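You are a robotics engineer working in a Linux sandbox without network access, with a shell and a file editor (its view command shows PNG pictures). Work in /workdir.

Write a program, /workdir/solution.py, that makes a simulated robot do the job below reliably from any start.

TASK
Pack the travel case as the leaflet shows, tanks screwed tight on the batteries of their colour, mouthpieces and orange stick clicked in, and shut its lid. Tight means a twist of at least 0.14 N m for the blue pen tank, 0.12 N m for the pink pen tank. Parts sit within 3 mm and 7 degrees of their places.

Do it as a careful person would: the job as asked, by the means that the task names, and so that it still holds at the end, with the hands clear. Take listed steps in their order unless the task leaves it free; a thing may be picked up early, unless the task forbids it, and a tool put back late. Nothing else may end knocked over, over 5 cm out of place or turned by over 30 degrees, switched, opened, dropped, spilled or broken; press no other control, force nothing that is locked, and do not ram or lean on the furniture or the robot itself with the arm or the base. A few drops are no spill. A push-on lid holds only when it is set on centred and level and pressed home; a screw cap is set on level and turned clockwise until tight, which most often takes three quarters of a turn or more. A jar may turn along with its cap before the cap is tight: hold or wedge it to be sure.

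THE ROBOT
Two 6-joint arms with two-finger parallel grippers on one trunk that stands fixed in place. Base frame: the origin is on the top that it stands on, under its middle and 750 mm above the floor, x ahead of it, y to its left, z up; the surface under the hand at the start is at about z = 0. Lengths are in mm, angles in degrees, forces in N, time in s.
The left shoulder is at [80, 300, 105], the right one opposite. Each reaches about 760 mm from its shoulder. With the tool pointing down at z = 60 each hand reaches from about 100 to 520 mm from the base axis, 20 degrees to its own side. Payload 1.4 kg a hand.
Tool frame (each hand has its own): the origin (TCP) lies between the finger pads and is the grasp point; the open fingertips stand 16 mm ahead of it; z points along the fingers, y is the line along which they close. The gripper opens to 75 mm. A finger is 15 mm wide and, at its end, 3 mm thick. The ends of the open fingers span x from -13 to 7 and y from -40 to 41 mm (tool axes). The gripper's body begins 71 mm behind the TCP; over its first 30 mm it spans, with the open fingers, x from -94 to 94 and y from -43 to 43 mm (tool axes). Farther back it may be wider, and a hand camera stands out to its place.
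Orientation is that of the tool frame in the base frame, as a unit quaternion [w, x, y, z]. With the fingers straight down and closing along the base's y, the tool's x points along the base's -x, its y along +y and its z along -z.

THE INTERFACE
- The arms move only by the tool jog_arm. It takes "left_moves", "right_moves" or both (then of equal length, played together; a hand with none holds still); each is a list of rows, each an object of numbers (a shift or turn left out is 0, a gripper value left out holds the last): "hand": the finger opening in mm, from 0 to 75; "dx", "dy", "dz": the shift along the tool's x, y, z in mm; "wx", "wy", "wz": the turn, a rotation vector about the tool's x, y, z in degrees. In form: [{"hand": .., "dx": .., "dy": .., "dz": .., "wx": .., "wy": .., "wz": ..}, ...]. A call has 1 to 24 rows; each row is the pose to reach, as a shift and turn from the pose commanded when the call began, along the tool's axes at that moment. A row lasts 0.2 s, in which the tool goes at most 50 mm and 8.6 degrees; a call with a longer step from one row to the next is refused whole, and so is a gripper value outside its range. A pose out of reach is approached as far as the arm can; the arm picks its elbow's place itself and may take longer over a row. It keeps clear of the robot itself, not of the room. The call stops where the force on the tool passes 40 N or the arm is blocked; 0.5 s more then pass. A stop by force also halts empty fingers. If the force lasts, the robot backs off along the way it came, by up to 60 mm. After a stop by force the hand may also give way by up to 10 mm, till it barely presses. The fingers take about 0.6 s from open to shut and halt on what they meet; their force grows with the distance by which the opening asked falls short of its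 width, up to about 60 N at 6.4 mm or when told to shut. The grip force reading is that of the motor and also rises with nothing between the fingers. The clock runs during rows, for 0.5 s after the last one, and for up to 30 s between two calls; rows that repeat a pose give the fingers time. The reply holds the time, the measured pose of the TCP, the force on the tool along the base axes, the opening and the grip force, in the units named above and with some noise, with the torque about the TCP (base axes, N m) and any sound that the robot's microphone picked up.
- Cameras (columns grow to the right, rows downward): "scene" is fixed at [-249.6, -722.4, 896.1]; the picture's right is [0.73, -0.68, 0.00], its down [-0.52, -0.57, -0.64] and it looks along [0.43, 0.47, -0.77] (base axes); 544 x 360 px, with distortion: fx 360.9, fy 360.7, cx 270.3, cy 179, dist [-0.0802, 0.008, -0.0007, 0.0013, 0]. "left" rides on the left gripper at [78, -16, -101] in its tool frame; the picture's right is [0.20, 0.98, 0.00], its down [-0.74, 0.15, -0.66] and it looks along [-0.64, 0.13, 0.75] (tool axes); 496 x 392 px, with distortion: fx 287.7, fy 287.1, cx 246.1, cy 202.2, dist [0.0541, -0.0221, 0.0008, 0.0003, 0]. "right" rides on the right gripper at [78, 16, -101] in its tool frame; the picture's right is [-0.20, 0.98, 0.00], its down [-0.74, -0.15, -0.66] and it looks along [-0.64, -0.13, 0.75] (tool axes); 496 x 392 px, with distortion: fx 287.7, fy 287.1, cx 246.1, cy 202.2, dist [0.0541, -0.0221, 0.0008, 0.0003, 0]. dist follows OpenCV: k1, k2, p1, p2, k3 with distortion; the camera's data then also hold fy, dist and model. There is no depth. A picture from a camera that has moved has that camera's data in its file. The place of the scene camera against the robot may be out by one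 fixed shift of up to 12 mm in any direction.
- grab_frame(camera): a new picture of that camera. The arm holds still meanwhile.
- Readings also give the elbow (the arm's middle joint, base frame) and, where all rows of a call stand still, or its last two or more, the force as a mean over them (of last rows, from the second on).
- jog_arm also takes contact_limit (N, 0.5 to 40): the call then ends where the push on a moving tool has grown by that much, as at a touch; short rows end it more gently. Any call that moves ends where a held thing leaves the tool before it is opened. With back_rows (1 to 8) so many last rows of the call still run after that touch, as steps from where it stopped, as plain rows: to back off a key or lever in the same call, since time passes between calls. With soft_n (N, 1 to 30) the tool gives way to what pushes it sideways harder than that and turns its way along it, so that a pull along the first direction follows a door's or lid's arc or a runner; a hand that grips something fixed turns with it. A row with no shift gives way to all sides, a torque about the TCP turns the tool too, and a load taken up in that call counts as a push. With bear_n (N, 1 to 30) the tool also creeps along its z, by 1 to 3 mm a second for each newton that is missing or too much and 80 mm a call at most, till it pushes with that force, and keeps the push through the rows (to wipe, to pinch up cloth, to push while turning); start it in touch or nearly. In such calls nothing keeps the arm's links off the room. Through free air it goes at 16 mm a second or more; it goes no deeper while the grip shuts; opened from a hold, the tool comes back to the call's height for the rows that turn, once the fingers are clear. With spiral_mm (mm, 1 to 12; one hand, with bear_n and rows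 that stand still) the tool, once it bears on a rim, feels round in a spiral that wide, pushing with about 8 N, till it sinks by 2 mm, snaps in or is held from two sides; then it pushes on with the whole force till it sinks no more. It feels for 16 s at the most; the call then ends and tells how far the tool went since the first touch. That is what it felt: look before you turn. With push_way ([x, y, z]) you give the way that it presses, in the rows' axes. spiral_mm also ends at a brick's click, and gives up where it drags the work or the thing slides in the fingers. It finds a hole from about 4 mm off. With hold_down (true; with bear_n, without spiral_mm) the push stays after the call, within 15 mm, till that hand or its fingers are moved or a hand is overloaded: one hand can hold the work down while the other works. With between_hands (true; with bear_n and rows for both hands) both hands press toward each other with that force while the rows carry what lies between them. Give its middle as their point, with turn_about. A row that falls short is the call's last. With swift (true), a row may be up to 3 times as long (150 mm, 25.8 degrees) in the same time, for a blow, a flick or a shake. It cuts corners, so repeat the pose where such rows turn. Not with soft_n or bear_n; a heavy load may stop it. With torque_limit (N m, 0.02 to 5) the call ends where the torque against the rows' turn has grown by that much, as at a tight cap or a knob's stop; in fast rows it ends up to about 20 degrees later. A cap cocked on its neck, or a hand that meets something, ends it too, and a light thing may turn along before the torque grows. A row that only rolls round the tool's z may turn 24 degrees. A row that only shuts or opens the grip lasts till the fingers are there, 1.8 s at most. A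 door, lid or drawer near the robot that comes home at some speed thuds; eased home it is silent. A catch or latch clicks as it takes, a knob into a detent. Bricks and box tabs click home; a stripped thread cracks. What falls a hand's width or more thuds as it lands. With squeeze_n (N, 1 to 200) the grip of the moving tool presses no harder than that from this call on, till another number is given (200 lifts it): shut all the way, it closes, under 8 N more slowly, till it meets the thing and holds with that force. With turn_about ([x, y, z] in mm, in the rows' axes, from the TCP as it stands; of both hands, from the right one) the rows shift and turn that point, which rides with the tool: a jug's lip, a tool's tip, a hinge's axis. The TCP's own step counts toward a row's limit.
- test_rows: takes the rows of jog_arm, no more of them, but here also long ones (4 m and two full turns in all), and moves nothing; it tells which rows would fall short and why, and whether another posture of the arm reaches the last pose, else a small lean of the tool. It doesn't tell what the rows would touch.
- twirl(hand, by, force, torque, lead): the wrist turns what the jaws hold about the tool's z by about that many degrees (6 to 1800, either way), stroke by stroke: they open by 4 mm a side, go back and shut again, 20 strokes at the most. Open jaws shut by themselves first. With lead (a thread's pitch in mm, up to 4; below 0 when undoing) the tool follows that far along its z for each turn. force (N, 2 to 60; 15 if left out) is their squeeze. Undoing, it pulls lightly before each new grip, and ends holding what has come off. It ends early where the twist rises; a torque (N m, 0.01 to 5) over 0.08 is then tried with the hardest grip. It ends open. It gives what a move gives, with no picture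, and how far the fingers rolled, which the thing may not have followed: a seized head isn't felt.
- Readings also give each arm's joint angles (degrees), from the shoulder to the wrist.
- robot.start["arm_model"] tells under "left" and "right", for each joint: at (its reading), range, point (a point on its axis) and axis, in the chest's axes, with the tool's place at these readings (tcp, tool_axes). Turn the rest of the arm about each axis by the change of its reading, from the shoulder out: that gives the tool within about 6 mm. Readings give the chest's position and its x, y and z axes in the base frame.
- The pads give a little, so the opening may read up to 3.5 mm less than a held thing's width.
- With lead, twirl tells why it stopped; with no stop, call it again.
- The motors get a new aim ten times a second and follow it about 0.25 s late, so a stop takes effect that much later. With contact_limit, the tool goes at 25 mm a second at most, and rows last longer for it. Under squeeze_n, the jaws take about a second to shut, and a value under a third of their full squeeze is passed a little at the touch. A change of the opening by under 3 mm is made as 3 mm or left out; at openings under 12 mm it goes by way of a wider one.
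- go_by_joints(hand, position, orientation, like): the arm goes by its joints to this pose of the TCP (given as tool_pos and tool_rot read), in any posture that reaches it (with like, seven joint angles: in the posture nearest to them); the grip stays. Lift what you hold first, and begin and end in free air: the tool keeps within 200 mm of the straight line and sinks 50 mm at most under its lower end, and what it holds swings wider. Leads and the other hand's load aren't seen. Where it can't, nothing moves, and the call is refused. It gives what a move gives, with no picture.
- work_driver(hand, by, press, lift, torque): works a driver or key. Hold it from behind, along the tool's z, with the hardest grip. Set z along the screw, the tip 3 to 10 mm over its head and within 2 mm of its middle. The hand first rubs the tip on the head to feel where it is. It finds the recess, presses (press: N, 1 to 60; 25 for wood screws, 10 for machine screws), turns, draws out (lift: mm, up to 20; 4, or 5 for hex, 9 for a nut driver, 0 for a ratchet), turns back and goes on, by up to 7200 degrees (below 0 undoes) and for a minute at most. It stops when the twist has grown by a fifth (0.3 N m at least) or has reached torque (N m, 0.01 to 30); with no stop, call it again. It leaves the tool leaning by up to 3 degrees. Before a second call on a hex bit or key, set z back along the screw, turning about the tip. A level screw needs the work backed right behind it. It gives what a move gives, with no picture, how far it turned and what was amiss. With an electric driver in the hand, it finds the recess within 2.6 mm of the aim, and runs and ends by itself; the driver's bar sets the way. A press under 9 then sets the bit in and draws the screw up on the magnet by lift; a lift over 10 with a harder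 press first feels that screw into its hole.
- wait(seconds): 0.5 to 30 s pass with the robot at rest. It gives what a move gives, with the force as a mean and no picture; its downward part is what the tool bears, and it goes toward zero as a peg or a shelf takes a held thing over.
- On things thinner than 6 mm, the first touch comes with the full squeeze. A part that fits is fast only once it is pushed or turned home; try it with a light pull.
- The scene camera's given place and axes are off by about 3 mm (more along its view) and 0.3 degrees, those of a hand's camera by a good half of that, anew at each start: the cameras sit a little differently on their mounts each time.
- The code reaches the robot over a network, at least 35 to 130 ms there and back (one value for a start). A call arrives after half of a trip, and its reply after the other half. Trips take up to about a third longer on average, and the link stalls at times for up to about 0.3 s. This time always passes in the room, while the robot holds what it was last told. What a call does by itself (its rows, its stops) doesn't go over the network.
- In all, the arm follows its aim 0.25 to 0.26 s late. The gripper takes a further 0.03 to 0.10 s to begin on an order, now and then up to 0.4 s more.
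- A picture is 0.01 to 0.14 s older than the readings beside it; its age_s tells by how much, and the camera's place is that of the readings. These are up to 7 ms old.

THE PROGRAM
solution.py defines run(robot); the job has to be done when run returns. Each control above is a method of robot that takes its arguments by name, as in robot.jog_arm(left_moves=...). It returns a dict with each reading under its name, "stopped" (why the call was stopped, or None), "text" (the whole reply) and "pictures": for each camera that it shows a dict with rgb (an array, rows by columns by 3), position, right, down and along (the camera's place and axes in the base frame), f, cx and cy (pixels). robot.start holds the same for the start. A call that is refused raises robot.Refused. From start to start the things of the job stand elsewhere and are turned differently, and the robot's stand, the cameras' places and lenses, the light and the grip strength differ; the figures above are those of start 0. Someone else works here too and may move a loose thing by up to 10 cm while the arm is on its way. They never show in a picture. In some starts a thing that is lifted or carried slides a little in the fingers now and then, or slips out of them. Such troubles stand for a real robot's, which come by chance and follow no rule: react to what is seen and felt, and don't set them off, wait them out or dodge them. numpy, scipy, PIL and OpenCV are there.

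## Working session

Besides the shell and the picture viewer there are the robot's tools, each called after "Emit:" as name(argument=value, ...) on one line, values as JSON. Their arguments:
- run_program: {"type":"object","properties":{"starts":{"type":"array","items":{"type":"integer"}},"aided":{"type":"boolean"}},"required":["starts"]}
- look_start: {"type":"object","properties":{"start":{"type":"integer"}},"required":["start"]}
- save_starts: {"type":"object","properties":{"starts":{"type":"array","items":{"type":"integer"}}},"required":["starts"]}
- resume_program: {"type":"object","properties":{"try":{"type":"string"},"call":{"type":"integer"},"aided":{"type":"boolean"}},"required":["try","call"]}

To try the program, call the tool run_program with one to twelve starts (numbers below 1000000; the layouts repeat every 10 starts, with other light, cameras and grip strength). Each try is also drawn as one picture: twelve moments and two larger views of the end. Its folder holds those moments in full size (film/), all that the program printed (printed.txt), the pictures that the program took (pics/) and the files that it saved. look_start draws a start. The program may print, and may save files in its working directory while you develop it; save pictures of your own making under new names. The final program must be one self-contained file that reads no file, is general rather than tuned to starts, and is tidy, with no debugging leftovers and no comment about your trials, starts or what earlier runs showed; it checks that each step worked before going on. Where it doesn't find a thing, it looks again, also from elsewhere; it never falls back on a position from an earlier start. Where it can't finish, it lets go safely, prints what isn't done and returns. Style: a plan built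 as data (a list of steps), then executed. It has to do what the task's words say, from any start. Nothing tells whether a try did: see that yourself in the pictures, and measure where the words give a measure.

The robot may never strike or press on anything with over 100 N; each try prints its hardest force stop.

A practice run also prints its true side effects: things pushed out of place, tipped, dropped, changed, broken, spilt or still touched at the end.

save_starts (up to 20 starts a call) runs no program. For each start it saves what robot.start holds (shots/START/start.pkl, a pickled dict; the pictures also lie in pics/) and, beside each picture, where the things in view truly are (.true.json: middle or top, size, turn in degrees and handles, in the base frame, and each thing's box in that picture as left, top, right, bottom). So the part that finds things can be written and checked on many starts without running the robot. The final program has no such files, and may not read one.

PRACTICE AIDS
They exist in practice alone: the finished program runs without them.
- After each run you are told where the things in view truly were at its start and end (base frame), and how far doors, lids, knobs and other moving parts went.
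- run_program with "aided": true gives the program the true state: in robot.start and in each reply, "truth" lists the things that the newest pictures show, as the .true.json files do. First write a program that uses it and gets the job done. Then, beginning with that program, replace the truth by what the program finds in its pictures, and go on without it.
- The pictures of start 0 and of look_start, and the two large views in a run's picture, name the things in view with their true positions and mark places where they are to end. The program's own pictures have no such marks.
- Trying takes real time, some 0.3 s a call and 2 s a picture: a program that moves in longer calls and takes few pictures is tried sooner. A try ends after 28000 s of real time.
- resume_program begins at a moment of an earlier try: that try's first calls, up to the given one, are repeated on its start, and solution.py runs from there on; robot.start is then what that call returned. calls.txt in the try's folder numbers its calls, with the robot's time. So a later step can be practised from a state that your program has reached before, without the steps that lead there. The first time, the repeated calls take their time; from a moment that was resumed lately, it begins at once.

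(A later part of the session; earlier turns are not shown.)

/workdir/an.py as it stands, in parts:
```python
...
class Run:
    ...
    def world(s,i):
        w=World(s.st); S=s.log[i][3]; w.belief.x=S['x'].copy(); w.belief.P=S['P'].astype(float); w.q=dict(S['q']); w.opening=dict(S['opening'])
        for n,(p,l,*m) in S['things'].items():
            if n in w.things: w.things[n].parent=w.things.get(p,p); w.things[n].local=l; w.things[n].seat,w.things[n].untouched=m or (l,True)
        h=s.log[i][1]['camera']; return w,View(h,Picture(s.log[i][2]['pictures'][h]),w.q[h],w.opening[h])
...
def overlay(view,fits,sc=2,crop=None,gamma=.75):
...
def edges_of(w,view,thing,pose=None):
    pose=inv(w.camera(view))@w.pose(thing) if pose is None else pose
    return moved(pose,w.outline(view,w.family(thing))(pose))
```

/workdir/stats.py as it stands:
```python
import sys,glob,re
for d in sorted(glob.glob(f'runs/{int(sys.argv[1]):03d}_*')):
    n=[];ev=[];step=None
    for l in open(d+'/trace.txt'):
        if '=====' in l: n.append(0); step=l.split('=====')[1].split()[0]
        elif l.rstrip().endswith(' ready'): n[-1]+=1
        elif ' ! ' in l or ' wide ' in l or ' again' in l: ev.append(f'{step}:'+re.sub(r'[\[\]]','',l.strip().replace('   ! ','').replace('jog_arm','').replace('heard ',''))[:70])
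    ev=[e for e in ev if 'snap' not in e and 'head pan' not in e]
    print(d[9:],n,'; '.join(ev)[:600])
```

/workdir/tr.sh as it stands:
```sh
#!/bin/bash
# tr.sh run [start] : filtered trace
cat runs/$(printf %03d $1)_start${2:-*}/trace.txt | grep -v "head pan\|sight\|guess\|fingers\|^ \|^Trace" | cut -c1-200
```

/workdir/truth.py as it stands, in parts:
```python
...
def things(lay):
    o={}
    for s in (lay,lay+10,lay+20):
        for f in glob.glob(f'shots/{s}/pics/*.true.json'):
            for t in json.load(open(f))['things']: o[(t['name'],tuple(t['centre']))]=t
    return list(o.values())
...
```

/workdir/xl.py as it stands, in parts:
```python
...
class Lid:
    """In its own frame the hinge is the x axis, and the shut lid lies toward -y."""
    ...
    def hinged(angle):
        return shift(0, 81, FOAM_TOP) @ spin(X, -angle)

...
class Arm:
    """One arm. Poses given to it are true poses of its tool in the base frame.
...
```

```bash
cd /workdir
python3 stats.py 27; for s in 30 32 33 34 36; do grep " lid " runs/027_start$s/trace.txt | cut -c1-150; done; grep -n "class Lid" -A32 src/d_things.py src/c_shapes.py
```

```text
start30 [0, 1, 0, 1, 1, 0, 1, 2, 2, 1, 1, 1, 2, 1, 1, 1, 1, 1, 1, 1, 1, 1, 0] 22:875 again the lid stands 20 degrees open; 22:885 wide case 0.00 0 0.00; 22:897 wide case 0.00 0 0.00; 22:901 wide case 1.00 93 3.17; 22:904 wide case 0.00 0 0.00; 22:907 wide case 0.87 26 0.50; 22:912 again the lid stands 19 degrees open; 22:922 wide case 0.00 0 0.00; 22:934 wide case 0.00 0 0.00; 22:938 wide case 1.00 92 3.17; 22:941 wide case 0.34 15 1.30; 22:944 wide case 0.00 0 0.00; 22:949 again the lid stands 19 degrees open; 22:959 wide case 0.19 12 7.39; 22:971 wide case 0.00 0 0.00; 22:975 wide case 0.99 88 3.17; 22:978 wide case 0.23 10 1.29; 22:981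 wide case 0.90 27 0.50; 22:986 
start31 [0, 1, 0, 1, 1, 0, 1, 1, 1, 1, 1, 1, 3, 32] 13:750 again the wall plug doesn't go into its pocket; 13:859 again the wall plug doesn't go into its pocket; 13:971 again the wall plug doesn't go into its pocket; 13:1078 again the wall plug doesn't go into its pocket
start32 [0, 1, 0, 1, 1, 0, 1, 1, 1, 1, 1, 1, 21, 8, 1, 1, 1, 1, 1, 1, 1, 1, 0] 22:1118 again the lid stands 32 degrees open; 22:1128 wide case 0.35 7 0.59; 22:1140 wide case 0.07 5 0.69; 22:1143 wide case 0.14 4 0.82; 22:1146 wide case 1.00 48 0.59; 22:1147 again the case wasn't found; 22:1158 wide case 0.96 47 0.60; 22:1170 wide case 0.13 10 0.65; 22:1173 wide case 0.07 3 0.91; 22:1176 wide case 0.94 47 0.60; 22:1177 again the case wasn't found; 22:1188 wide case 0.94 49 0.58; 22:1200 wide case 0.43 24 0.77; 22:1203 wide case 0.00 0 0.00; 22:1206 wide case 1.00 44 0.59; 22:1207 again the case wasn't found
start33 [0, 1, 0, 1, 1, 0, 1, 1, 1, 1, 1, 1, 15, 9, 1, 1, 1, 1, 1, 1, 1, 1, 0] 13:975 again the wall plug doesn't go into its pocket; 22:1239  thud
start34 [0, 1, 0, 1, 1, 0, 2, 1, 1, 2, 1, 1, 1, 1, 1, 1, 1, 1, 1, 1, 1, 1, 0] 22:840 again the lid stands 11 degrees open; 22:852 wide case 0.00 0 0.00; 22:865 wide case 1.00 29 0.16; 22:868 wide case 0.92 48 3.23; 22:871 wide case 0.71 79 3.25; 22:873 wide case 0.00 0 0.00; 22:876 wide case 0.00 0 0.00; 22:881 again the lid stands 10 degrees open; 22:893 wide case 0.00 0 0.00; 22:906 wide case 1.00 27 0.15; 22:910 wide case 0.78 97 1.25; 22:913 wide case 0.00 0 0.00; 22:916 wide case 0.00 0 0.00; 22:921 again the lid stands 10 degrees open; 22:933 wide case 0.00 0 0.00; 22:946 wide case 1.00 28 0.15; 22:949 wide case 0.90 47 3.16; 22:952 wide case 0.76 87 3.24; 22:954 
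start35 [0, 1, 0, 1, 1, 0, 1, 1, 1, 1, 1, 1, 1, 32] 13:694 again the wall plug doesn't go into its pocket; 13:799 again the wall plug doesn't go into its pocket; 13:911 again the wall plug doesn't go into its pocket; 13:1018 again the wall plug doesn't go into its pocket
start36 [0, 1, 0, 1, 1, 0, 1, 1, 1, 1, 1, 1, 1, 1, 1, 1, 1, 1, 1, 1, 1, 1, 0] 22:800 again the lid stands 10 degrees open; 22:810 wide case 0.00 0 0.00; 22:823 wide case 1.00 44 0.38; 22:827 wide case 0.33 13 3.36; 22:832 wide case 0.16 7 4.03; 22:834 again the case wasn't found; 22:845 wide case 0.12 6 4.05; 22:858 wide case 1.00 42 0.53; 22:861 wide case 0.13 11 3.44; 22:865 wide case 0.32 8 2.54; 22:867 again the case wasn't found; 22:878 wide case 0.34 12 5.76; 22:891 wide case 1.00 44 0.55; 22:895 wide case 0.36 13 2.62; 22:900 wide case 0.16 6 4.31; 22:902 again the case wasn't found
start37 [0] 0:15 wide case 0.13 52 1.69; 0:18 wide case 0.16 30 1.52; 0:21 wide case 0.18 94 1.56; 0:22 again the case wasn't found; 0:41 wide case 0.12 49 1.47; 0:44 wide case 0.14 26 1.54; 0:47 wide case 0.16 37 2.65; 0:49 again the case wasn't found; 0:68 wide case 0.13 54 1.46; 0:71 wide case 0.16 31 1.13; 0:74 wide case 0.22 25 2.26; 0:75 again the case wasn't found; 0:94 wide case 0.11 48 0.34; 0:97 wide case 0.13 25 1.23; 0:100 wide case 0.27 14 2.27; 0:101 again the case wasn't found
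start38 [0, 1, 0, 1, 1, 0, 1, 1, 1, 1, 1, 1, 88] 12:852 again the stick doesn't go in; 12:1267 again the stick doesn't go in; 12:1546 again the stick doesn't go in; 12:1828 again the stick doesn't go in; 12:1838  left hand out of reach, approached as far as the arm can row 8 (
start39 [0, 1, 0, 1, 2, 0, 1, 1, 1, 1, 1, 1, 1, 26] 7:317  left hand out of reach, approached as far as the arm can row 4 (r; 7:319  left hand out of reach, approached as far as the arm can row 1 (r; 7:320  left hand out of reach, approached as far as the arm can row 1 (r; 7:321  left hand out of reach, approached as far as the arm can row 1 (r; 7:322  left hand out of reach, approached as far as the arm can row 1 (r; 7:323  left hand out of reach, approached as far as the arm can row 1 (r; 7:324  left hand out of reach, approached as far as the arm can row 1 (r; 7:325  left hand out of reach, approached as far as the arm can row 1 (r; 13:658 a
863 lid seen 24 0.91 81 [-1.06 -1.06 -3.70 -1.68 -0.12 -0.36]
864 lid 23.07 left [-1 30 0 1] 28
874 lid seen 16 0.91 74 [-0.59 -0.94 -4.10 -3.64 -0.26 -0.33]
875 again the lid stands 20 degrees open
911 lid seen 16 0.92 76 [1.14 -0.97 -3.92 -3.12 -0.03 -0.55]
912 again the lid stands 19 degrees open
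948 lid seen 16 0.92 79 [-1.54 -0.60 -3.06 -3.10 -0.21 0.01]
949 again the lid stands 19 degrees open
985 lid seen 16 0.89 74 [-0.43 -1.20 -4.68 -3.41 -0.10 -0.37]
986 again the lid stands 19 degrees open
1105 lid seen 40 0.56 63 [0.05 0.75 2.70 2.78 0.03 -0.18]
1107 lid 22.41 right [-1 30 0 1] 29
1116 lid seen 36 0.59 68 [0.01 1.41 4.59 3.75 0.03 -0.07]
1118 again the lid stands 32 degrees open
1232 lid seen 112 1.00 15 [0.81 -0.00 0.07 -0.06 0.03 0.08]
1233 lid 22.48 left [-1 30 0 1] 15
1244 lid seen 0 0.72 83 [0.43 -1.07 -0.61 -0.88 0.01 0.04]
839 lid seen 12 0.72 63 [1.48 -1.00 -1.92 1.30 0.48 0.41]
840 again the lid stands 11 degrees open
880 lid seen 8 0.66 57 [2.08 0.17 -1.76 -2.26 0.35 0.29]
881 again the lid stands 10 degrees open
920 lid seen 8 0.73 63 [1.69 -0.42 -2.86 -1.90 0.44 0.21]
921 again the lid stands 10 degrees open
961 lid seen 8 0.73 62 [1.09 0.14 -1.84 -2.42 0.29 0.63]
962 again the lid stands 10 degrees open
799 lid seen 8 0.73 64 [0.84 -0.06 -1.73 -1.53 0.36 0.55]
800 again the lid stands 10 degrees open
src/d_things.py:100:class Lid:
src/d_things.py-101-    """In its own frame the hinge is the x axis, and the shut lid lies toward -y."""
src/d_things.py-102-    solids = [box((-112.5, 112.5), (-161, 0), (0, LID_DEPTH))]
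src/d_things.py-103-    spots = [(vec(x, y, LID_DEPTH - 4), "lining") for x in (-75, 0, 75) for y in (-40, -125)]
src/d_things.py-104-
src/d_things.py-105-    @staticmethod
src/d_things.py-106-    def hinged(angle):
src/d_things.py-107-        return shift(0, 81, FOAM_TOP) @ spin(X, -angle)
src/d_things.py-108-
src/d_things.py-109-    @staticmethod
src/d_things.py-110-    def outline(eye):
src/d_things.py-111-        middle = shift(y=-80.5)
src/d_things.py-112-        return moved(middle, slab_outline(apply(inv(middle), eye), 112.5, 80.5, 0, LID_DEPTH, LIGHTER, 0.5, 5))
src/d_things.py-113-
src/d_things.py-114-
src/d_things.py-115-class Thing:
src/d_things.py-116-    """A shape, and where it is: on the table (no parent), on another thing, or in a hand (the hand's name).
src/d_things.py-117-
src/d_things.py-118-    Its seat is where it belongs on its parent; local is where it was last seen there.
src/d_things.py-119-    """
src/d_things.py-120-
src/d_things.py-121-    def __init__(self, name, shape, parent=None, local=None):
src/d_things.py-122-        self.name, self.shape, self.parent, self.local = name, shape, parent, local
src/d_things.py-123-        self.seat, self.untouched = local, True
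src/d_things.py-124-
src/d_things.py-125-    def put(self, parent, local):
src/d_things.py-126-        self.parent, self.local, self.seat, self.untouched = parent, local, local, False
src/d_things.py-127-
src/d_things.py-128-
src/d_things.py-129-def catalogue():
src/d_things.py-130-    columns, case = (-69, -23, 23, 69), Thing("case", Case())
src/d_things.py-131-    stand = Thing("pen parts holder", Holder(20, [(x, y, r) for x in (-70, -20) for y, r in ((45, 7.6), (-2, 7.6), (-50, 3.6))]))
src/d_things.py-132-    tray = Thing("refill holder", Holder(14, [(x, y, r) for x in columns for y, r in ((48, 10.1), (-1, 6.1))]))
```

```bash
cd /workdir && cat an.py mont.py; cat src/b_vis.py
```

```text
from ld import *
class Run:
    def __init__(s,n,start=None):
        s.d=glob.glob(f'runs/{int(n):03d}_*'+('' if start is None else f'start{start}'))[0]; s.st,s.log=pickle.load(open(s.d+'/log.pkl','rb'))
        s.pics=[i for i,e in enumerate(s.log) if e[0]=='grab_frame' and e[1]['camera']!='scene']
    def world(s,i):
        w=World(s.st); S=s.log[i][3]; w.belief.x=S['x'].copy(); w.belief.P=S['P'].astype(float); w.q=dict(S['q']); w.opening=dict(S['opening'])
        for n,(p,l,*m) in S['things'].items():
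            if n in w.things: w.things[n].parent=w.things.get(p,p); w.things[n].local=l; w.things[n].seat,w.things[n].untouched=m or (l,True)
        h=s.log[i][1]['camera']; return w,View(h,Picture(s.log[i][2]['pictures'][h]),w.q[h],w.opening[h])
    def rgb(s,i): return s.log[i][2]['pictures'][s.log[i][1]['camera']]['rgb']
def overlay(view,fits,sc=2,crop=None,gamma=.75):
    "fits: list of camera-frame edge arrays; green = matched, red = not"
    im=cv2.resize((255*(view.pic.rgb/255)**gamma).astype(np.uint8),None,fx=sc,fy=sc,interpolation=cv2.INTER_CUBIC)
    for E in fits:
        if not len(E): continue
        uv=view.pic.pixels(E[:,:3]); t,n,w=find_edges(view.pic,E,2); ok=(w>0)&(np.abs(np.sum((t-uv)*n,1))<.8)
        for p,o in zip(uv,ok):
            x,y=np.rint((p+.5)*sc-.5).astype(int); im[max(y,0):y+1+(sc>2),max(x,0):x+1+(sc>2)]=(0,255,0) if o else (255,0,0)
    if crop: im=im[crop[1]*sc:crop[3]*sc,crop[0]*sc:crop[2]*sc]
    return im
def edges_of(w,view,thing,pose=None):
    pose=inv(w.camera(view))@w.pose(thing) if pose is None else pose
    return moved(pose,w.outline(view,w.family(thing))(pose))
import sys,cv2,numpy as np
# mont.py out cols scale flip files...
out,cols,sc,flip=sys.argv[1],int(sys.argv[2]),float(sys.argv[3]),int(sys.argv[4])
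ims=[]
for f in sys.argv[5:]:
    im=cv2.imread(f)
    if flip: im=im[::-1,::-1].copy()
    im=cv2.resize(im,None,fx=sc,fy=sc,interpolation=cv2.INTER_CUBIC if sc>1 else cv2.INTER_AREA)
    cv2.putText(im,f.split('/')[-1][:-4],(4,14),0,0.5,(0,255,255),1); ims.append(im)
H=max(i.shape[0] for i in ims);W=max(i.shape[1] for i in ims)
ims=[cv2.copyMakeBorder(i,0,H-i.shape[0],0,W-i.shape[1],0) for i in ims]
while len(ims)%cols: ims.append(np.zeros_like(ims[0]))
cv2.imwrite(out,np.vstack([np.hstack(ims[i:i+cols]) for i in range(0,len(ims),cols)]))


# ---------------------------------------------------------------- pictures and edge fitting

class Picture:
    """One picture with its lens, and the camera's pose as the robot reads it."""

    def __init__(self, data):
        self.rgb = np.asarray(data["rgb"], np.float32)
        self.height, self.width = self.rgb.shape[:2]
        self.f = vec(data["f"], data.get("fy", data["f"]))
        self.c = vec(data["cx"], data["cy"])
        self.dist = np.asarray(data.get("dist", np.zeros(5)), float)
        axes = np.array([data["right"], data["down"], data["along"]], float).T
        self.pose = frame(data["position"], Rotation.from_matrix(axes).as_matrix())
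        self.smooth = cv2.GaussianBlur(self.rgb, (0, 0), 0.6)

    def pixels(self, pts):
        """Pixels of points in the camera's frame."""
        depth = np.maximum(pts[..., 2], 1.0)
        x, y = np.clip(pts[..., 0] / depth, -1.4, 1.4), np.clip(pts[..., 1] / depth, -1.4, 1.4)
        k1, k2, p1, p2, k3 = self.dist
        r2 = np.minimum(x * x + y * y, 1.6)
        k = 1 + r2 * (k1 + r2 * (k2 + r2 * k3))
        return np.stack([x * k + 2 * p1 * x * y + p2 * (r2 + 2 * x * x),
                         y * k + p1 * (r2 + 2 * y * y) + 2 * p2 * x * y], -1) * self.f + self.c

    def rays(self, uv):
        K = np.array([[self.f[0], 0, self.c[0]], [0, self.f[1], self.c[1]], [0, 0, 1]])
        xy = cv2.undistortPoints(np.asarray(uv, float).reshape(-1, 1, 2), K, self.dist).reshape(-1, 2)
        return np.c_[xy, np.ones(len(xy))]

    def sample(self, uv, image=None):
        flat = uv.reshape(-1, 2).astype(np.float32)
        pad = -len(flat) % 1000
        flat = np.vstack([flat, np.zeros((pad, 2), np.float32)]).reshape(-1, 1000, 2)
        image = self.smooth if image is None else image
        out = cv2.remap(image, flat, None, cv2.INTER_LINEAR, borderMode=cv2.BORDER_REPLICATE)
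        return out.reshape(-1, *image.shape[2:])[:uv.size // 2].reshape(uv.shape[:-1] + image.shape[2:])

    def frames(self, pts):
        """Which points of the camera's frame lie inside the picture."""
        uv = self.pixels(pts)
        return (pts[..., 2] > 20) & (uv > 3).all(-1) & (uv[..., 0] < self.width - 4) & (uv[..., 1] < self.height - 4)


def edges(points, along, outward, change, slack=0.0):
    """Edge samples as rows: point, direction, the way out of the shape, the colour's change on that way, slack in pixels."""
    points = np.atleast_2d(points)
    return np.hstack([points] + [np.broadcast_to(a, points.shape) for a in (along, outward, change)] + [0 * points[:, :1] + slack])


def straight_edge(a, b, outward, change, step=2.5, trim=1.0, slack=0.0):
    a, b = np.asarray(a, float), np.asarray(b, float)
    length = np.linalg.norm(b - a)
    s = np.linspace(trim, length - trim, max(2, round(length / step)))
    return edges(a + np.outer(s, (b - a) / length), (b - a) / length, outward, change, slack)


def round_edge(centre, radius, change, count=24):
    a = np.arange(count) * 2 * np.pi / count
    out = np.c_[np.cos(a), np.sin(a), 0 * a]
    return edges(np.asarray(centre) + radius * out, np.cross(Z, out), out, change)


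def moved(T, E):
    R = T[:3, :3].T
    return np.hstack([apply(T, E[:, :3]), E[:, 3:6] @ R, E[:, 6:9] @ R, E[:, 9:]])


def edge_normals(pic, E):
    """Pixels of edge samples in the camera's frame, and their outward normals in the picture."""
    uv = pic.pixels(E[:, :3])
    t = pic.pixels(E[:, :3] + 0.1 * E[:, 3:6]) - uv
    n = np.c_[-t[:, 1], t[:, 0]] / (np.linalg.norm(t, axis=1, keepdims=True) + 1e-12)
    side = np.sum((pic.pixels(E[:, :3] + 0.1 * E[:, 6:9]) - uv) * n, 1)
    return uv, n * np.where(side < 0, -1.0, 1.0)[:, None]


def edge_response(pic, uv, n, change, reach):
    """For each sample, how well the picture shows its change of colour at each half pixel along the normal."""
    s = np.arange(-reach - 1, reach + 1.01, 0.5)
    across, along = uv[:, None] + n[:, None] * s[None, :, None], n[:, None, ::-1] * vec(1, -1)
    colours = sum(pic.sample(across + k * along) for k in (-1.2, 0, 1.2)) / 3
    step = colours[:, 4:] - colours[:, :-4]
    size = np.linalg.norm(change, axis=1)
    known = size > 0
    way = change / np.maximum(size, 1e-9)[:, None]
    slope = np.where(known[:, None], np.einsum("nkc,nc->nk", step, way), np.linalg.norm(step, axis=2))
    light = np.maximum(colours[:, 4:], colours[:, :-4]).max(2) + 15
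    return s[2:-2], slope, slope / light


def find_edges(pic, E, reach, least=0.04):
    """The picture's edge points that match edge samples given in the camera's frame."""
    uv, n = edge_normals(pic, E)
    s, slope, contrast = edge_response(pic, uv, n, E[:, 9:12], reach)
    peak = (slope[:, 1:-1] >= slope[:, :-2]) & (slope[:, 1:-1] > slope[:, 2:]) & (contrast[:, 1:-1] > least)
    merit = peak * np.sqrt(np.clip(contrast[:, 1:-1], 0, 0.5)) * np.exp(-0.5 * (s[1:-1] / (0.7 * reach)) ** 2)
    k, rows = merit.argmax(1) + 1, np.arange(len(E))
    a, b, c = slope[rows, k - 1], slope[rows, k], slope[rows, k + 1]
    found = merit.max(1) > 0
    offset = s[k] + 0.25 * np.clip((a - c) / np.minimum(a - 2 * b + c, -1e-6), -1, 1)
    return uv + n * offset[:, None], n, found * np.clip(contrast[rows, k] / 0.25, 0, 1)


class Fit:
    """A body's pose in the camera's frame, what the picture tells of it (in the body's axes), and the share of edges met."""

    def __init__(self, pose, info, share, count):
        self.pose, self.info, self.share, self.count = pose, info, share, count


def fit_pose(pic, outline, start, prior_info, prior=None, reaches=(8, 5, 3, 2, 2)):
    """Move a body from start till its outline(pose) lies on the picture's edges, held near prior by prior_info."""
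    pose, prior = start, start if prior is None else prior
    info, share, count = np.zeros((6, 6)), 0.0, 0
    nudges = [twist(0.01 * e) for e in np.eye(6)]
    for reach in reaches:
        E = outline(pose)
        if len(E) < 6:
            return Fit(pose, np.zeros((6, 6)), 0.0, 0)
        target, n, weight = find_edges(pic, moved(pose, E), reach)
        for scale in (0.5 * reach, 0.35 * reach, 0.25 * reach):
            uv = pic.pixels(apply(pose, E[:, :3]))
            J = np.array([np.sum((pic.pixels(apply(pose @ D, E[:, :3])) - uv) * n, 1) / 0.01 for D in nudges]).T
            miss = np.sum((target - uv) * n, 1)
            w = weight / (1 + (miss / (scale + 2 * E[:, 12])) ** 2) ** 2 / (EDGE_NOISE + E[:, 12] / 2) ** 2
            info = J.T @ (J * w[:, None])
            pull = prior_info @ twist_of(inv(prior) @ pose)
            pose = pose @ twist(np.linalg.solve(info + prior_info, J.T @ (w * miss) - pull))
        met = (weight > 0) & (np.abs(miss) < 0.8 + E[:, 12])
        share, count = float(met.mean()), int(met.sum())
    return Fit(pose, info, share, count)


def sweep(pic, hidden, E, pose, mm, deg, count=3):
    """Poses, up to so far from pose in its own plane, at which the picture best bears the edges out."""
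    E = E[::1 + len(E) // 250]
    _, n = edge_normals(pic, moved(pose, E))
    step = max(2.5 * np.median(apply(pose, E[:, :3])[:, 2]) / pic.f[0], mm / 14)
    grid = np.arange(-mm, mm + step / 2, step)
    moves = np.array([(x, y, yaw) for yaw in np.linspace(-deg, deg, 1 + 2 * round(deg / 2.5)) for x in grid for y in grid])
    poses = spin(Z, moves[:, 2])
    poses[:, :2, 3] = moves[:, :2]
    uv = pic.pixels(apply(pose @ poses, E[:, :3]))
    soft = cv2.GaussianBlur(pic.rgb, (0, 0), 1.2)
    inner, outer = pic.sample(uv - 2 * n, soft), pic.sample(uv + 2 * n, soft)
    size = np.linalg.norm(E[:, 9:12], axis=1)
    slope = np.where(size > 0, np.sum((outer - inner) * E[:, 9:12], 2) / np.maximum(size, 1e-9), np.linalg.norm(outer - inner, axis=2))
    support = np.clip(slope / (np.maximum(inner, outer).max(2) + 15) / 0.15, 0, 1) * (pic.sample(uv, hidden) < 0.5)
    score, found = support.mean(1), []
    for _ in range(count):
        found.append(pose @ poses[score.argmax()])
        score[np.abs(moves[:, :2] - moves[score.argmax(), :2]).max(1) < 2.5 * step] = 0
    return found


def loose(*sigmas):
    return np.diag(1.0 / np.square(np.asarray(sigmas, float)))


EDGE_NOISE = 0.7
```

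```bash
cd /workdir && python3 - <<'E'
from an import *
ims=[]
for s,i,true in ((30,862,112),(32,1104,112),(33,1231,112),(33,1243,0),(34,838,112),(36,798,112)):
    r=Run(27,s); w,v=r.world(i); lid=w.things['lid']; lid.local=Lid.hinged(true)
    ims.append(overlay(v,[edges_of(w,v,lid)],1))
cv2.imwrite('/tmp/a.png',np.vstack([np.hstack(ims[:3]),np.hstack(ims[3:])])[...,::-1])
E
```

```text
(no output)
```

View /tmp/a.png

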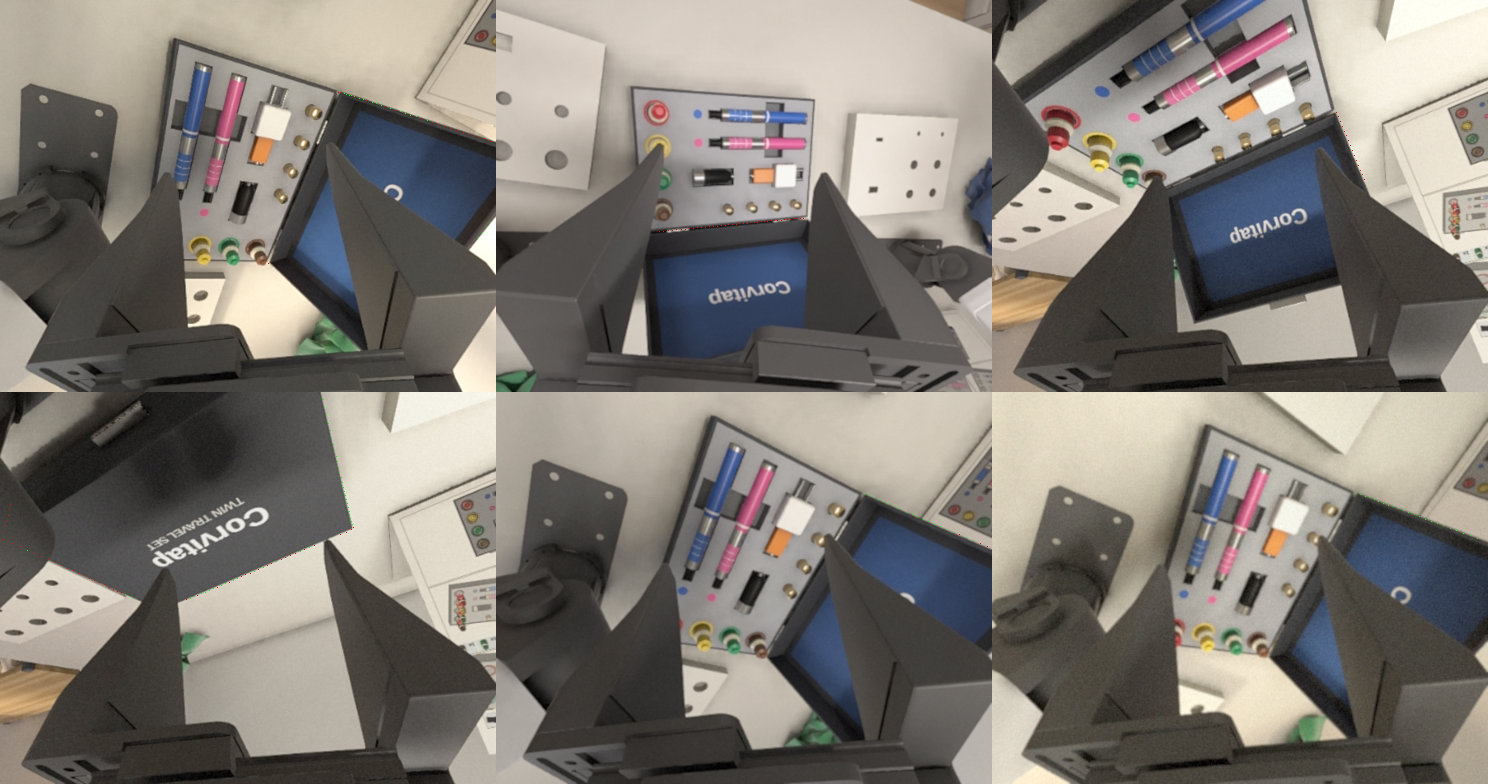

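```bash
cd /workdir && for s in 31 35; do ./tr.sh 27 $s | sed -n '/===== 13/,$p' | head -40; done; echo; ./tr.sh 27 34 | sed -n '/===== 13/,/===== 14/p'; sed -n 76,112p src_v26/k_job.py; grep -n "def lay" -A42 src_v26/j_hands.py
```

```text
620 ===== 13 pack the wall plug
622 part wall plug 0.72 98 [-0.01 0.13 0.01 -0.14 0.31 -0.23]
624 part wall plug 0.74 100 [0.04 0.07 0.02 0.01 0.55 -0.34]
629 grip wall plug 9.20
632 load wall plug 0.93 80 [-0.20 -0.02 -0.39 0.24 1.12 0.57] [2.95 -0.27 75.69] [-1.43 0.23 -57.28]
632 meet 54.58 29.42 55
634 load wall plug 0.85 73 [-0.19 -0.02 -0.33 0.22 0.59 -0.03] [2.34 -0.27 75.77] [-0.90 0.22 -57.29]
636 offered 0.77 78 [0.66 1.33 -0.95 0.36 -2.00 -0.11]
639 offered 0.75 77 [0.66 0.20 -1.93 0.45 -1.70 -0.21]
641 offered 0.72 72 [-0.00 0.02 -0.00 0.59 -2.33 -0.26]
647 grip wall plug 29.20
652 load wall plug 0.92 77 [-1.00 -0.07 -0.70 -0.22 -0.12 -2.29] [-31.95 1.20 17.86] [57.25 -2.29 0.14]
655 slid? wall plug 0.60 50 0.75 63 [-0.67 1.11 0.08 -0.24 -0.86 1.47]
655 load wall plug 0.75 63 [-0.67 1.11 0.08 -0.24 -0.86 1.47] [-32.79 1.63 18.14] [57.19 -3.15 1.61]
657 load wall plug 0.80 67 [-0.02 0.05 0.12 -0.39 -0.33 -0.33] [-32.84 1.93 18.06] [57.16 -3.47 1.97]
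663 ready
666 at [[-1.57 0.45 6.72] [-1.57 0.51 6.39]] [0.60 1.40 3.50]
667 at [[-1.46 0.46 6.64] [-1.46 0.64 5.90]] [-0.10 1.70 5.10]
669 load wall plug 0.80 63 [-0.02 -0.05 0.16 -0.01 -0.47 -0.08] [-32.87 1.63 18.04] [57.17 -3.23 2.08]
669 at [[-1.56 0.51 7.30] [-1.56 0.64 6.35]] [-1.60 1.50 7.40]
671 load wall plug 0.80 67 [0.03 0.06 0.08 -0.39 -0.53 -0.32] [-32.82 1.92 17.91] [57.15 -3.46 2.16]
678 ready
681 at [[-1.53 0.74 6.81] [-1.54 0.61 6.10]] [-0.50 2.30 4.00]
682 at [[-1.52 0.85 6.82] [-1.53 0.84 5.70]] [-3.80 -0.50 6.30]
684 load wall plug 0.78 62 [-0.08 -0.03 0.20 -0.07 -0.50 -0.16] [-32.93 1.70 18.05] [57.17 -3.31 2.11]
684 at [[-1.41 0.70 7.29] [-1.41 0.73 6.36]] [-2.10 0.50 8.60]
686 load wall plug 0.81 68 [0.03 0.03 0.10 -0.35 -0.43 -0.24] [-32.81 1.85 17.99] [57.16 -3.38 2.06]
692 ready
695 at [[-0.97 1.44 6.56] [-0.97 1.39 6.39]] [-0.10 2.60 5.60]
696 at [[-0.92 1.42 6.71] [-0.93 1.50 5.82]] [0.20 0.80 5.70]
698 load wall plug 0.81 64 [-0.01 -0.08 0.11 -0.01 -0.76 -0.05] [-32.90 1.58 17.82] [57.16 -3.20 2.37]
698 at [[-0.89 1.41 7.48] [-0.90 1.45 6.09]] [0.40 -0.50 9.20]
700 load wall plug 0.76 64 [0.03 0.05 0.06 -0.37 -0.37 -0.23] [-32.80 1.87 17.98] [57.17 -3.37 2.00]
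703 ready
706 at [[-1.74 1.08 6.88] [-1.74 1.13 6.75]] [0.30 1.10 4.30]
707 at [[-1.83 0.86 6.55] [-1.83 1.00 6.43]] [-0.20 0.30 7.70]
709 load wall plug 0.76 60 [0.00 -0.05 0.14 -0.02 -0.62 -0.04] [-32.87 1.60 17.93] [57.17 -3.19 2.23]
709 at [[-1.43 1.08 7.34] [-1.44 1.21 6.57]] [0.90 3.10 9.60]
711 load wall plug 0.79 66 [0.04 0.08 0.11 -0.42 -0.48 -0.33] [-32.80 1.96 17.96] [57.16 -3.47 2.11]
713 ready
554 ===== 13 pack the wall plug
556 part wall plug 0.60 81 [-0.05 0.74 -0.00 -0.13 0.22 0.25]
558 part wall plug 0.67 91 [-0.05 0.64 -0.01 0.17 0.30 0.35]
562 grip wall plug 9.00
565 load wall plug 0.82 62 [-1.26 -0.17 -0.74 0.21 0.03 0.43] [-1.17 -0.41 74.49] [0.36 0.21 -57.30]
565 meet 57.04 29.74 64
567 load wall plug 0.75 60 [-0.12 0.03 -0.15 0.25 -2.14 0.62] [-2.50 -0.26 75.03] [2.53 0.26 -57.24]
571 offered 0.72 72 [0.10 0.39 0.27 -0.12 0.48 -0.11]
573 offered 0.70 70 [-0.63 2.28 -1.48 -0.18 0.65 -0.10]
576 offered 0.69 67 [0.50 0.13 -1.52 -0.25 0.29 0.05]
585 grip wall plug 29.40
590 load wall plug 0.76 67 [-0.31 -0.27 -0.46 0.16 0.97 0.56] [-31.40 -0.60 19.24] [57.29 0.56 -1.08]
592 slid? wall plug 0.44 40 0.66 63 [1.67 -4.06 -0.09 0.25 2.34 -6.91]
592 load wall plug 0.44 40 [-0.07 -0.28 -0.37 0.17 -1.14 -0.03] [-31.49 -0.30 18.18] [57.29 -0.03 1.03]
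594 slid? wall plug 0.48 43 0.66 63 [1.75 -4.27 -0.20 0.03 2.41 -7.30]
594 load wall plug 0.48 43 [-0.05 -0.42 -0.53 0.18 -0.76 0.27] [-31.42 -0.59 18.23] [57.30 0.26 0.65]
594 ready
597 at [[-3.73 0.07 8.14] [-3.74 -0.11 7.30]] [0.20 1.20 4.90]
598 at [[-2.83 0.45 8.42] [-2.85 0.60 6.99]] [0.60 2.60 6.20]
600 slid? wall plug 0.45 40 0.63 57 [5.31 -6.32 -0.19 -0.03 1.62 0.96]
600 load wall plug 0.45 40 [0.14 0.02 -0.85 -0.39 -0.24 -0.26] [-31.15 0.22 18.19] [57.30 -0.26 0.13]
600 at [[-3.04 -0.38 8.63] [-3.05 -0.41 7.31]] [-1.00 0.30 8.90]
602 slid? wall plug 0.53 48 0.65 62 [1.66 -3.97 -0.20 0.03 2.19 -7.13]
602 load wall plug 0.53 48 [-0.02 -0.44 -0.47 0.17 -0.76 0.18] [-31.39 -0.57 18.29] [57.30 0.18 0.65]
604 ready
607 at [[-2.55 -0.20 7.98] [-2.55 -0.80 7.12]] [0.60 2.10 5.90]
608 at [[-2.10 0.04 7.71] [-2.11 -0.43 6.77]] [-0.20 1.40 9.10]
610 slid? wall plug 0.53 47 0.60 52 [4.71 -4.74 -0.29 -0.55 -0.06 4.56]
610 load wall plug 0.53 47 [0.63 -0.30 -1.01 0.10 -1.66 -0.11] [-30.87 -0.26 17.25] [57.28 -0.11 1.55]
610 at [[-2.15 -1.10 8.29] [-2.15 -0.97 7.47]] [-1.10 1.70 10.00]
612 slid? wall plug 0.58 52 0.65 62 [1.73 -4.16 -0.17 0.15 2.33 -7.61]
612 load wall plug 0.58 52 [-0.11 -0.41 -0.39 0.18 -0.70 0.06] [-31.47 -0.47 18.40] [57.30 0.06 0.59]
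619 ready
622 at [[-1.34 0.93 7.14] [-1.34 0.89 6.79]] [0.00 1.50 5.10]
623 at [[-1.43 0.90 7.27] [-1.44 0.75 6.41]] [-1.00 2.50 7.90]
625 slid? wall plug 0.48 41 0.74 69 [8.15 -8.45 -0.31 -0.34 1.73 5.65]
625 load wall plug 0.74 69 [8.15 -8.45 -0.31 -0.34 1.73 5.65] [-23.97 -1.08 6.82] [56.93 1.81 6.22]
625 at [[6.45 1.11 19.37] [5.95 -1.16 11.08]] [-2.40 1.40 8.50]
627 slid? wall plug 0.41 39 0.72 69 [-2.07 3.35 -0.47 -0.04 1.50 -16.79]
627 load wall plug 0.72 69 [-2.07 3.35 -0.47 -0.04 1.50 -16.79] [-25.90 -1.24 17.23] [56.24 3.30 -10.49]

568 ===== 13 pack the wall plug
570 part wall plug 0.76 104 [-0.10 0.44 0.00 -0.19 0.40 0.05]
572 part wall plug 0.75 92 [0.05 0.33 0.02 -0.04 0.52 -0.03]
578 grip wall plug 9.10
581 load wall plug 0.97 73 [0.12 -0.06 -0.35 0.50 0.32 1.24] [-0.13 -0.62 72.92] [-0.46 0.49 -57.30]
581 meet 60.66 28.30 43
583 load wall plug 0.89 67 [-0.21 -0.06 -0.22 0.38 0.30 0.31] [-0.48 -0.49 73.05] [-0.45 0.38 -57.30]
588 offered 0.83 81 [0.56 1.66 -1.14 0.07 -1.29 0.45]
590 offered 0.80 79 [0.20 0.82 -0.64 0.03 -1.25 0.00]
592 offered 0.63 61 [-0.30 0.94 -1.46 0.08 -1.09 0.23]
594 grip wall plug 29.00
599 load wall plug 0.74 63 [-0.99 -0.41 -0.11 0.32 1.37 -1.07] [-30.08 0.09 16.58] [57.26 -1.06 -1.92]
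602 slid? wall plug 0.46 43 0.69 66 [2.16 -4.06 -0.11 0.31 2.98 -7.62]
602 load wall plug 0.46 43 [-0.70 -0.13 -0.73 -0.23 2.85 -0.93] [-29.61 0.37 16.70] [57.19 -0.93 -3.39]
604 slid? wall plug 0.64 54 0.72 61 [-0.05 0.32 0.31 0.09 -0.20 2.64]
604 load wall plug 0.64 54 [-0.64 -0.40 -0.34 0.30 -0.58 -1.50] [-29.94 0.34 15.36] [57.28 -1.50 0.04]
610 ready
613 at [[-0.60 0.62 2.41] [-0.60 0.44 2.20]] [1.00 1.00 0.10]
613 at [[-0.60 0.62 2.41] [-0.60 0.44 2.20]] [1.00 1.00 0.10]
614 load wall plug 0.82 40 [-0.01 -0.56 -1.15 0.07 -1.18 -1.00] [-29.38 -0.05 14.24] [57.29 -1.00 0.64]
614 at [[-0.32 0.88 3.49] [-0.33 0.40 2.48]] [1.00 1.00 0.10]
614 at [[-0.32 0.88 3.49] [-0.33 0.40 2.48]] [1.00 1.00 0.10]
620 placed wall plug 0.90 57 [0.16 0.22 -0.29 -0.95 -0.35 0.08]
620 ===== 14 pack coil 1
        lean = self.lean_for(self.packer, seat, 48, 5.5, ALL_ROUND)
        trace("lean", lean)
        self.meet(self.fitter, self.packer, battery, from_the_side(48 - lean / 6, 5.5, lean=lean), (-60, 0, 60))
        self.withdraw(self.fitter, 32, 50)
        self.see_load(self.packer.look(), battery)
        self.lay(self.packer, battery, seat, range(0, 360, 2), 0)

    def pack_car_plug(self):
        world, part, seat = self.world, self.things["car plug"], lying(0.3, 18, 22)
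        grips = [G for way in (-1, 1) for G in from_the_side(24, 2.5, (0, 180), way) if (part.local @ G)[2, 2] < 0]
        self.take(self.packer, part, grips, 18.8, 30, 25, lambda G: [world.pose(self.case) @ raised(seat, 3) @ G])
        self.lay(self.packer, part, seat, range(0, 360, 2), 3.5)

    def click_stick(self):
        arm, stick, plug = self.fitter, self.things["stick"], self.things["wall plug"]
        self.take(arm, stick, from_above(22, (0, 180)), 9, 50, 20, lambda G: [self.world.pose(plug) @ shift(z=50) @ G])
        self.insert(arm, stick, plug, shift(z=46), 9, (0,), click=28)
        plug.put(arm.hand, stick.local @ shift(z=-STICK_ON_PLUG))
        stick.put(plug, shift(z=STICK_ON_PLUG))
        arm.slide(raised(arm.pose, 25), 5)
        self.see_load(arm.look(), plug)

    def pack_wall_plug(self):
        plug, seat = self.things["wall plug"], lying(-100, 18, 23) @ spin(Z, 90)
        corner = -84.3, 3, 12
        lean = self.lean_for(self.packer, seat, 31, -1, (90, 270), corner)
        trace("lean", lean)
        self.meet(self.fitter, self.packer, plug, from_the_side(31, -1, (90, 270), lean=lean), range(-90, 91, 15))
        self.withdraw(self.fitter, 30, 40)
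        self.see_load(self.packer.look(), plug)
        self.lay(self.packer, plug, seat, (0, 180), 1, corner)

    def pack_upright(self, name, grips, width, hole, depth):
        arm, part = self.packer, self.things[name]
        self.take(arm, part, grips, width, 30, 22)
        self.insert(arm, part, self.case, shift(*hole, FOAM_TOP), depth)
        self.let_go(arm, part, self.case, shift(*hole, FOAM_TOP - depth))
185:    def lay(self, arm, part, seat, turns, drop, corner=None):
186-        """Lower a part that is held level to so far above its seat in the case, turned about itself to suit the hand.
187-
188-        A square part goes in by its corner of least x and y, which is first dipped in and slid into the pocket's.
189-        """
190-        world, case = self.world, self.things["case"]
191-        seat = seat @ spin(Z, min(turns, key=lambda a: (seat @ spin(Z, a) @ inv(part.local))[2, 2]))
192-        ends = np.outer((0, max(T[2, 3] + thing.shape.length for thing, T in world.family(part))), Z)
193-        clear = FOAM_TOP + part.shape.thickness / 2 - seat[2, 3]
194-
195-        def goal(gap, aside=(0, 0), tilt=0):
196-            return world.pose(case) @ shift(*aside, gap) @ tipped(corner or 0 * Z, tilt) @ seat @ inv(part.local)
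197-
198-        def heights():
199-            off = apply(inv(world.pose(case)) @ world.pose(part), ends) - apply(seat, ends)
200-            trace("at", off, world.force[arm.hand])
201-            return off[:, 2]
202-
203-        tilt, shove = (TILT, 2.5) if corner else (0, 0)
204-        arm.travel(goal(clear + 22))
205-        self.see_load(self.see(arm, case), part)
206-        for aside in np.array([(0, 0), (0, 0), (1, 0), (-1, 0), (0, 1), (0, -1), (2, 0), (-2, 0)]):
207-            arm.slide(goal(clear + 4, aside + shove, tilt), 6)
208-            self.see_load(self.see(arm, case), part)
209-            trace("ready", arm.settle(goal(clear + 2, aside + shove, tilt), across=0.5))
210-            if corner:
211-                arm.slide(goal(clear - 3.5, aside + shove, tilt), 2, free=False)
212-                arm.slide(goal(clear - 3.5, aside - shove, tilt), 2, free=False)
213-            arm.follow([goal(clear - 4 + f * (drop + 2.5 - clear), aside - shove * (1 - 0.8 * f), tilt * max(1 - 1.5 * f, 0))
214-                        for f in np.linspace(0, 1, 8)], free=False)
215-            for _ in range(2):
216-                if heights().mean() > drop + 1.5:
217-                    arm.bear(goal(drop, aside), 2.5)
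218-            self.see_load(self.see(arm, case), part)
219-            if heights().mean() < drop + 2 and heights().max() < drop + 4.5:
220-                break
221-        else:
222-            raise Trouble(f"the {part.name} doesn't go into its pocket")
223-        self.let_go(arm, part, case, seat, 8)
224-        fit = world.fit_part(self.see(arm, case), part, part.seat, part.seat @ shift(z=30), (2,) * 6)
225-        trace("lies", fit.share, fit.count, apply(fit.local, ends) - apply(seat, ends))
226-
227-    def meeting(self, giver, taker, part, grips, rolls, spare):
```

```bash
cd /workdir && cat scan.py | head -40; python3 - <<'E'
from an import *
r=Run(27,31)
for t in r.log[668][2]['truth']:
    if 'plug' in t.get('name','') or 'stick' in t.get('name','') or 'case' in t.get('name',''): print(t)
E
grep -n "wall plug\|\"stick\"\|STICK\|PLUG" src/d_things.py; grep -n "class Block" -A36 src/c_shapes.py; diff src/d_things.py src_v26/d_things.py
```

```text
import sys,glob,re,pickle,numpy as np
for d in sorted(glob.glob(f'runs/{int(sys.argv[1]):03d}_*')):
    st,log=pickle.load(open(d+'/log.pkl','rb')); seen={}; ev=[]
    for i,e in enumerate(log):
        for t in e[2].get('truth',[]) if e[0]=='grab_frame' else []:
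            if t['name'] in('travel case','pen parts holder','refill holder','travel case leaflet','green towel','blue staff t-shirt'):
                p=np.array(t['centre'][:2]+[t.get('yaw',0)])
                if t['name'] in seen and np.abs(p-seen[t['name']]).max()>1.5: ev.append(f"{i} {t['name']} {p-seen[t['name']]}")
                if t['name'] not in seen or np.abs(p-seen[t['name']]).max()>1.5: seen[t['name']]=p
    for l in open(d+'/trace.txt'):
        if ' load ' in l:
            v=[float(x) for x in re.findall(r'-?\d+\.\d+',l)]
            if 'wall plug' not in l and (v[0]<.6 or np.abs(v[1:4]).max()>1.0 or np.abs(v[4:7]).max()>2.5): ev.append(l.split(']')[0].replace('load ',''))
    print(d[9:],'; '.join(ev)[:500])
{'name': 'travel case', 'centre': [216.0, -208.0, 11.0], 'size': [225.0, 160.0, 22.0], 'yaw': -93.0, 'tilt': 0, 'foot_top_z': [0.0, 22.0]}
{'name': 'white wall plug', 'centre': [238.0, -132.0, 33.0], 'size': [22.0, 30.0, 46.0], 'yaw': 153.0, 'tilt': 89, 'foot_top_z': [21.0, 44.0]}
{'name': 'short car plug', 'centre': [234.0, -233.0, 22.0], 'size': [21.0, 21.0, 50.0], 'yaw': 178.0, 'tilt': 90, 'foot_top_z': [11.0, 33.0]}
{'name': 'orange charging stick', 'centre': [236.0, -165.0, 33.0], 'size': [10.0, 18.0, 38.0], 'yaw': 153.0, 'tilt': 89, 'foot_top_z': [28.0, 38.0]}
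{'name': 'travel case lid', 'centre': [352.0, -214.0, 88.0], 'moves': 'turns', 'axis': [0.04, 1.0, 0.0], 'pivot': [297.0, -212.0, 22.0], 'now': 112.0, 'shut_open': [0.0, 112.0]}
{'name': 'travel case leaflet', 'centre': [485.0, 68.0, 133.0], 'size': [420.0, 193.0, 265.0], 'yaw': -78.0, 'tilt': 0, 'foot_top_z': [0.0, 265.0]}
48:CAR_PLUG = Round([(0, 3, 2.5, 2.5, None), (3, 10, 6, 9.4, LIGHTER), (10, 37.6, 9.4, 9.4, LIGHTER), (37.6, 49.4, 10.3, 10.3, ANY)],
50:WALL_PLUG = Block([(7.5, 3, 0, 15.4, 0, None), (15, 11.1, 15.4, 44.8, 3.7, ANY)], [], slot=(6.1, 2.4))
51:STICK = Block([(6, 2.3, 0, 8.5, 0, ANY), (8.9, 4.7, 8.5, 38, 1.2, AWAY["orange"])], on_axis("orange", 16, 30))
140:              Thing("wall plug", WALL_PLUG, stand, shift(55, 35, 4)),
141:              Thing("stick", STICK, stand, shift(55, -40, 10)),
142:              Thing("car plug", CAR_PLUG, tray, shift(-25.1, -50, 21) @ spin(Y, 90))]
122:class Block:
123-    """A square part along its z: boxes (half x, half y, z0, z1, bevel, change at its outline), and a slot on top."""
124-
125-    def __init__(self, boxes, spots, slot=None):
126-        self.boxes, self.spots, self.slot = boxes, spots, slot
127-        self.length, self.thickness = boxes[-1][3], 2 * max(b[1] for b in boxes)
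128-        self.solids = [box((-x, x), (-y, y), (z0, z1)) for x, y, z0, z1, _, _ in boxes]
129-
130-    def outline(self, eye):
131-        found = [NO_EDGES]
132-        for i, (x, y, z0, z1, bevel, change) in enumerate(self.boxes):
133-            if change is not None:
134-                E = slab_outline(eye, x, y, z0, z1, change, bevel)
135-                found.append(unhidden(E, eye, self.solids[:i] + self.solids[i + 1:], 0.3))
136-        if self.slot and eye[2] > self.length:
137-            found.append(rim_edges(oblong(0, 0, *self.slot), self.length, LIGHTER, 1.2))
138-        return np.vstack(found)
139-
140-
141-# ---------------------------------------------------------------- the hand as its own camera sees it
142-
143-def finger_solids(opening):
144-    found = []
145-    for s in (-1, 1):
146-        def corners(*pts):
147-            return Solid([(x, s * (opening / 2 + t), z) for x, t, z in pts])
148-        kink = [(5.9, 0, -11), (5.9, 7.5, -11), (-31, 0, -11), (-31, 7.5, -11)]
149-        found += [corners((5.5, 0, 16.3), (5.5, 2.9, 16.3), (-7.5, 0, 16), (-7.5, 2.5, 16), *kink),
150-                  corners((6, 1, -56), (6, 26, -56), (-72, 1, -56), (-72, 26, -56), *kink)]
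151-    return found
152-
153-
154-def finger_edges(opening, eye):
155-    found = []
156-    for s in (-1, 1):
157-        def side(a, b, outward, step, trim):
158-            a, b = (vec(x, s * (opening / 2 + t), z) for x, t, z in (a, b))
17d16
< BATTERY_SOCKETS = {"blue": (-70, 45), "pink": (-20, 45)}
134,135c133,134
<               Thing("blue battery", battery("blue"), stand, shift(*BATTERY_SOCKETS["blue"], 4)),
<               Thing("pink battery", battery("pink"), stand, shift(*BATTERY_SOCKETS["pink"], 4)),
---
>               Thing("blue battery", battery("blue"), stand, shift(-70, 45, 4)),
>               Thing("pink battery", battery("pink"), stand, shift(-20, 45, 4)),
146d144
<     things[3].untouched = False
```

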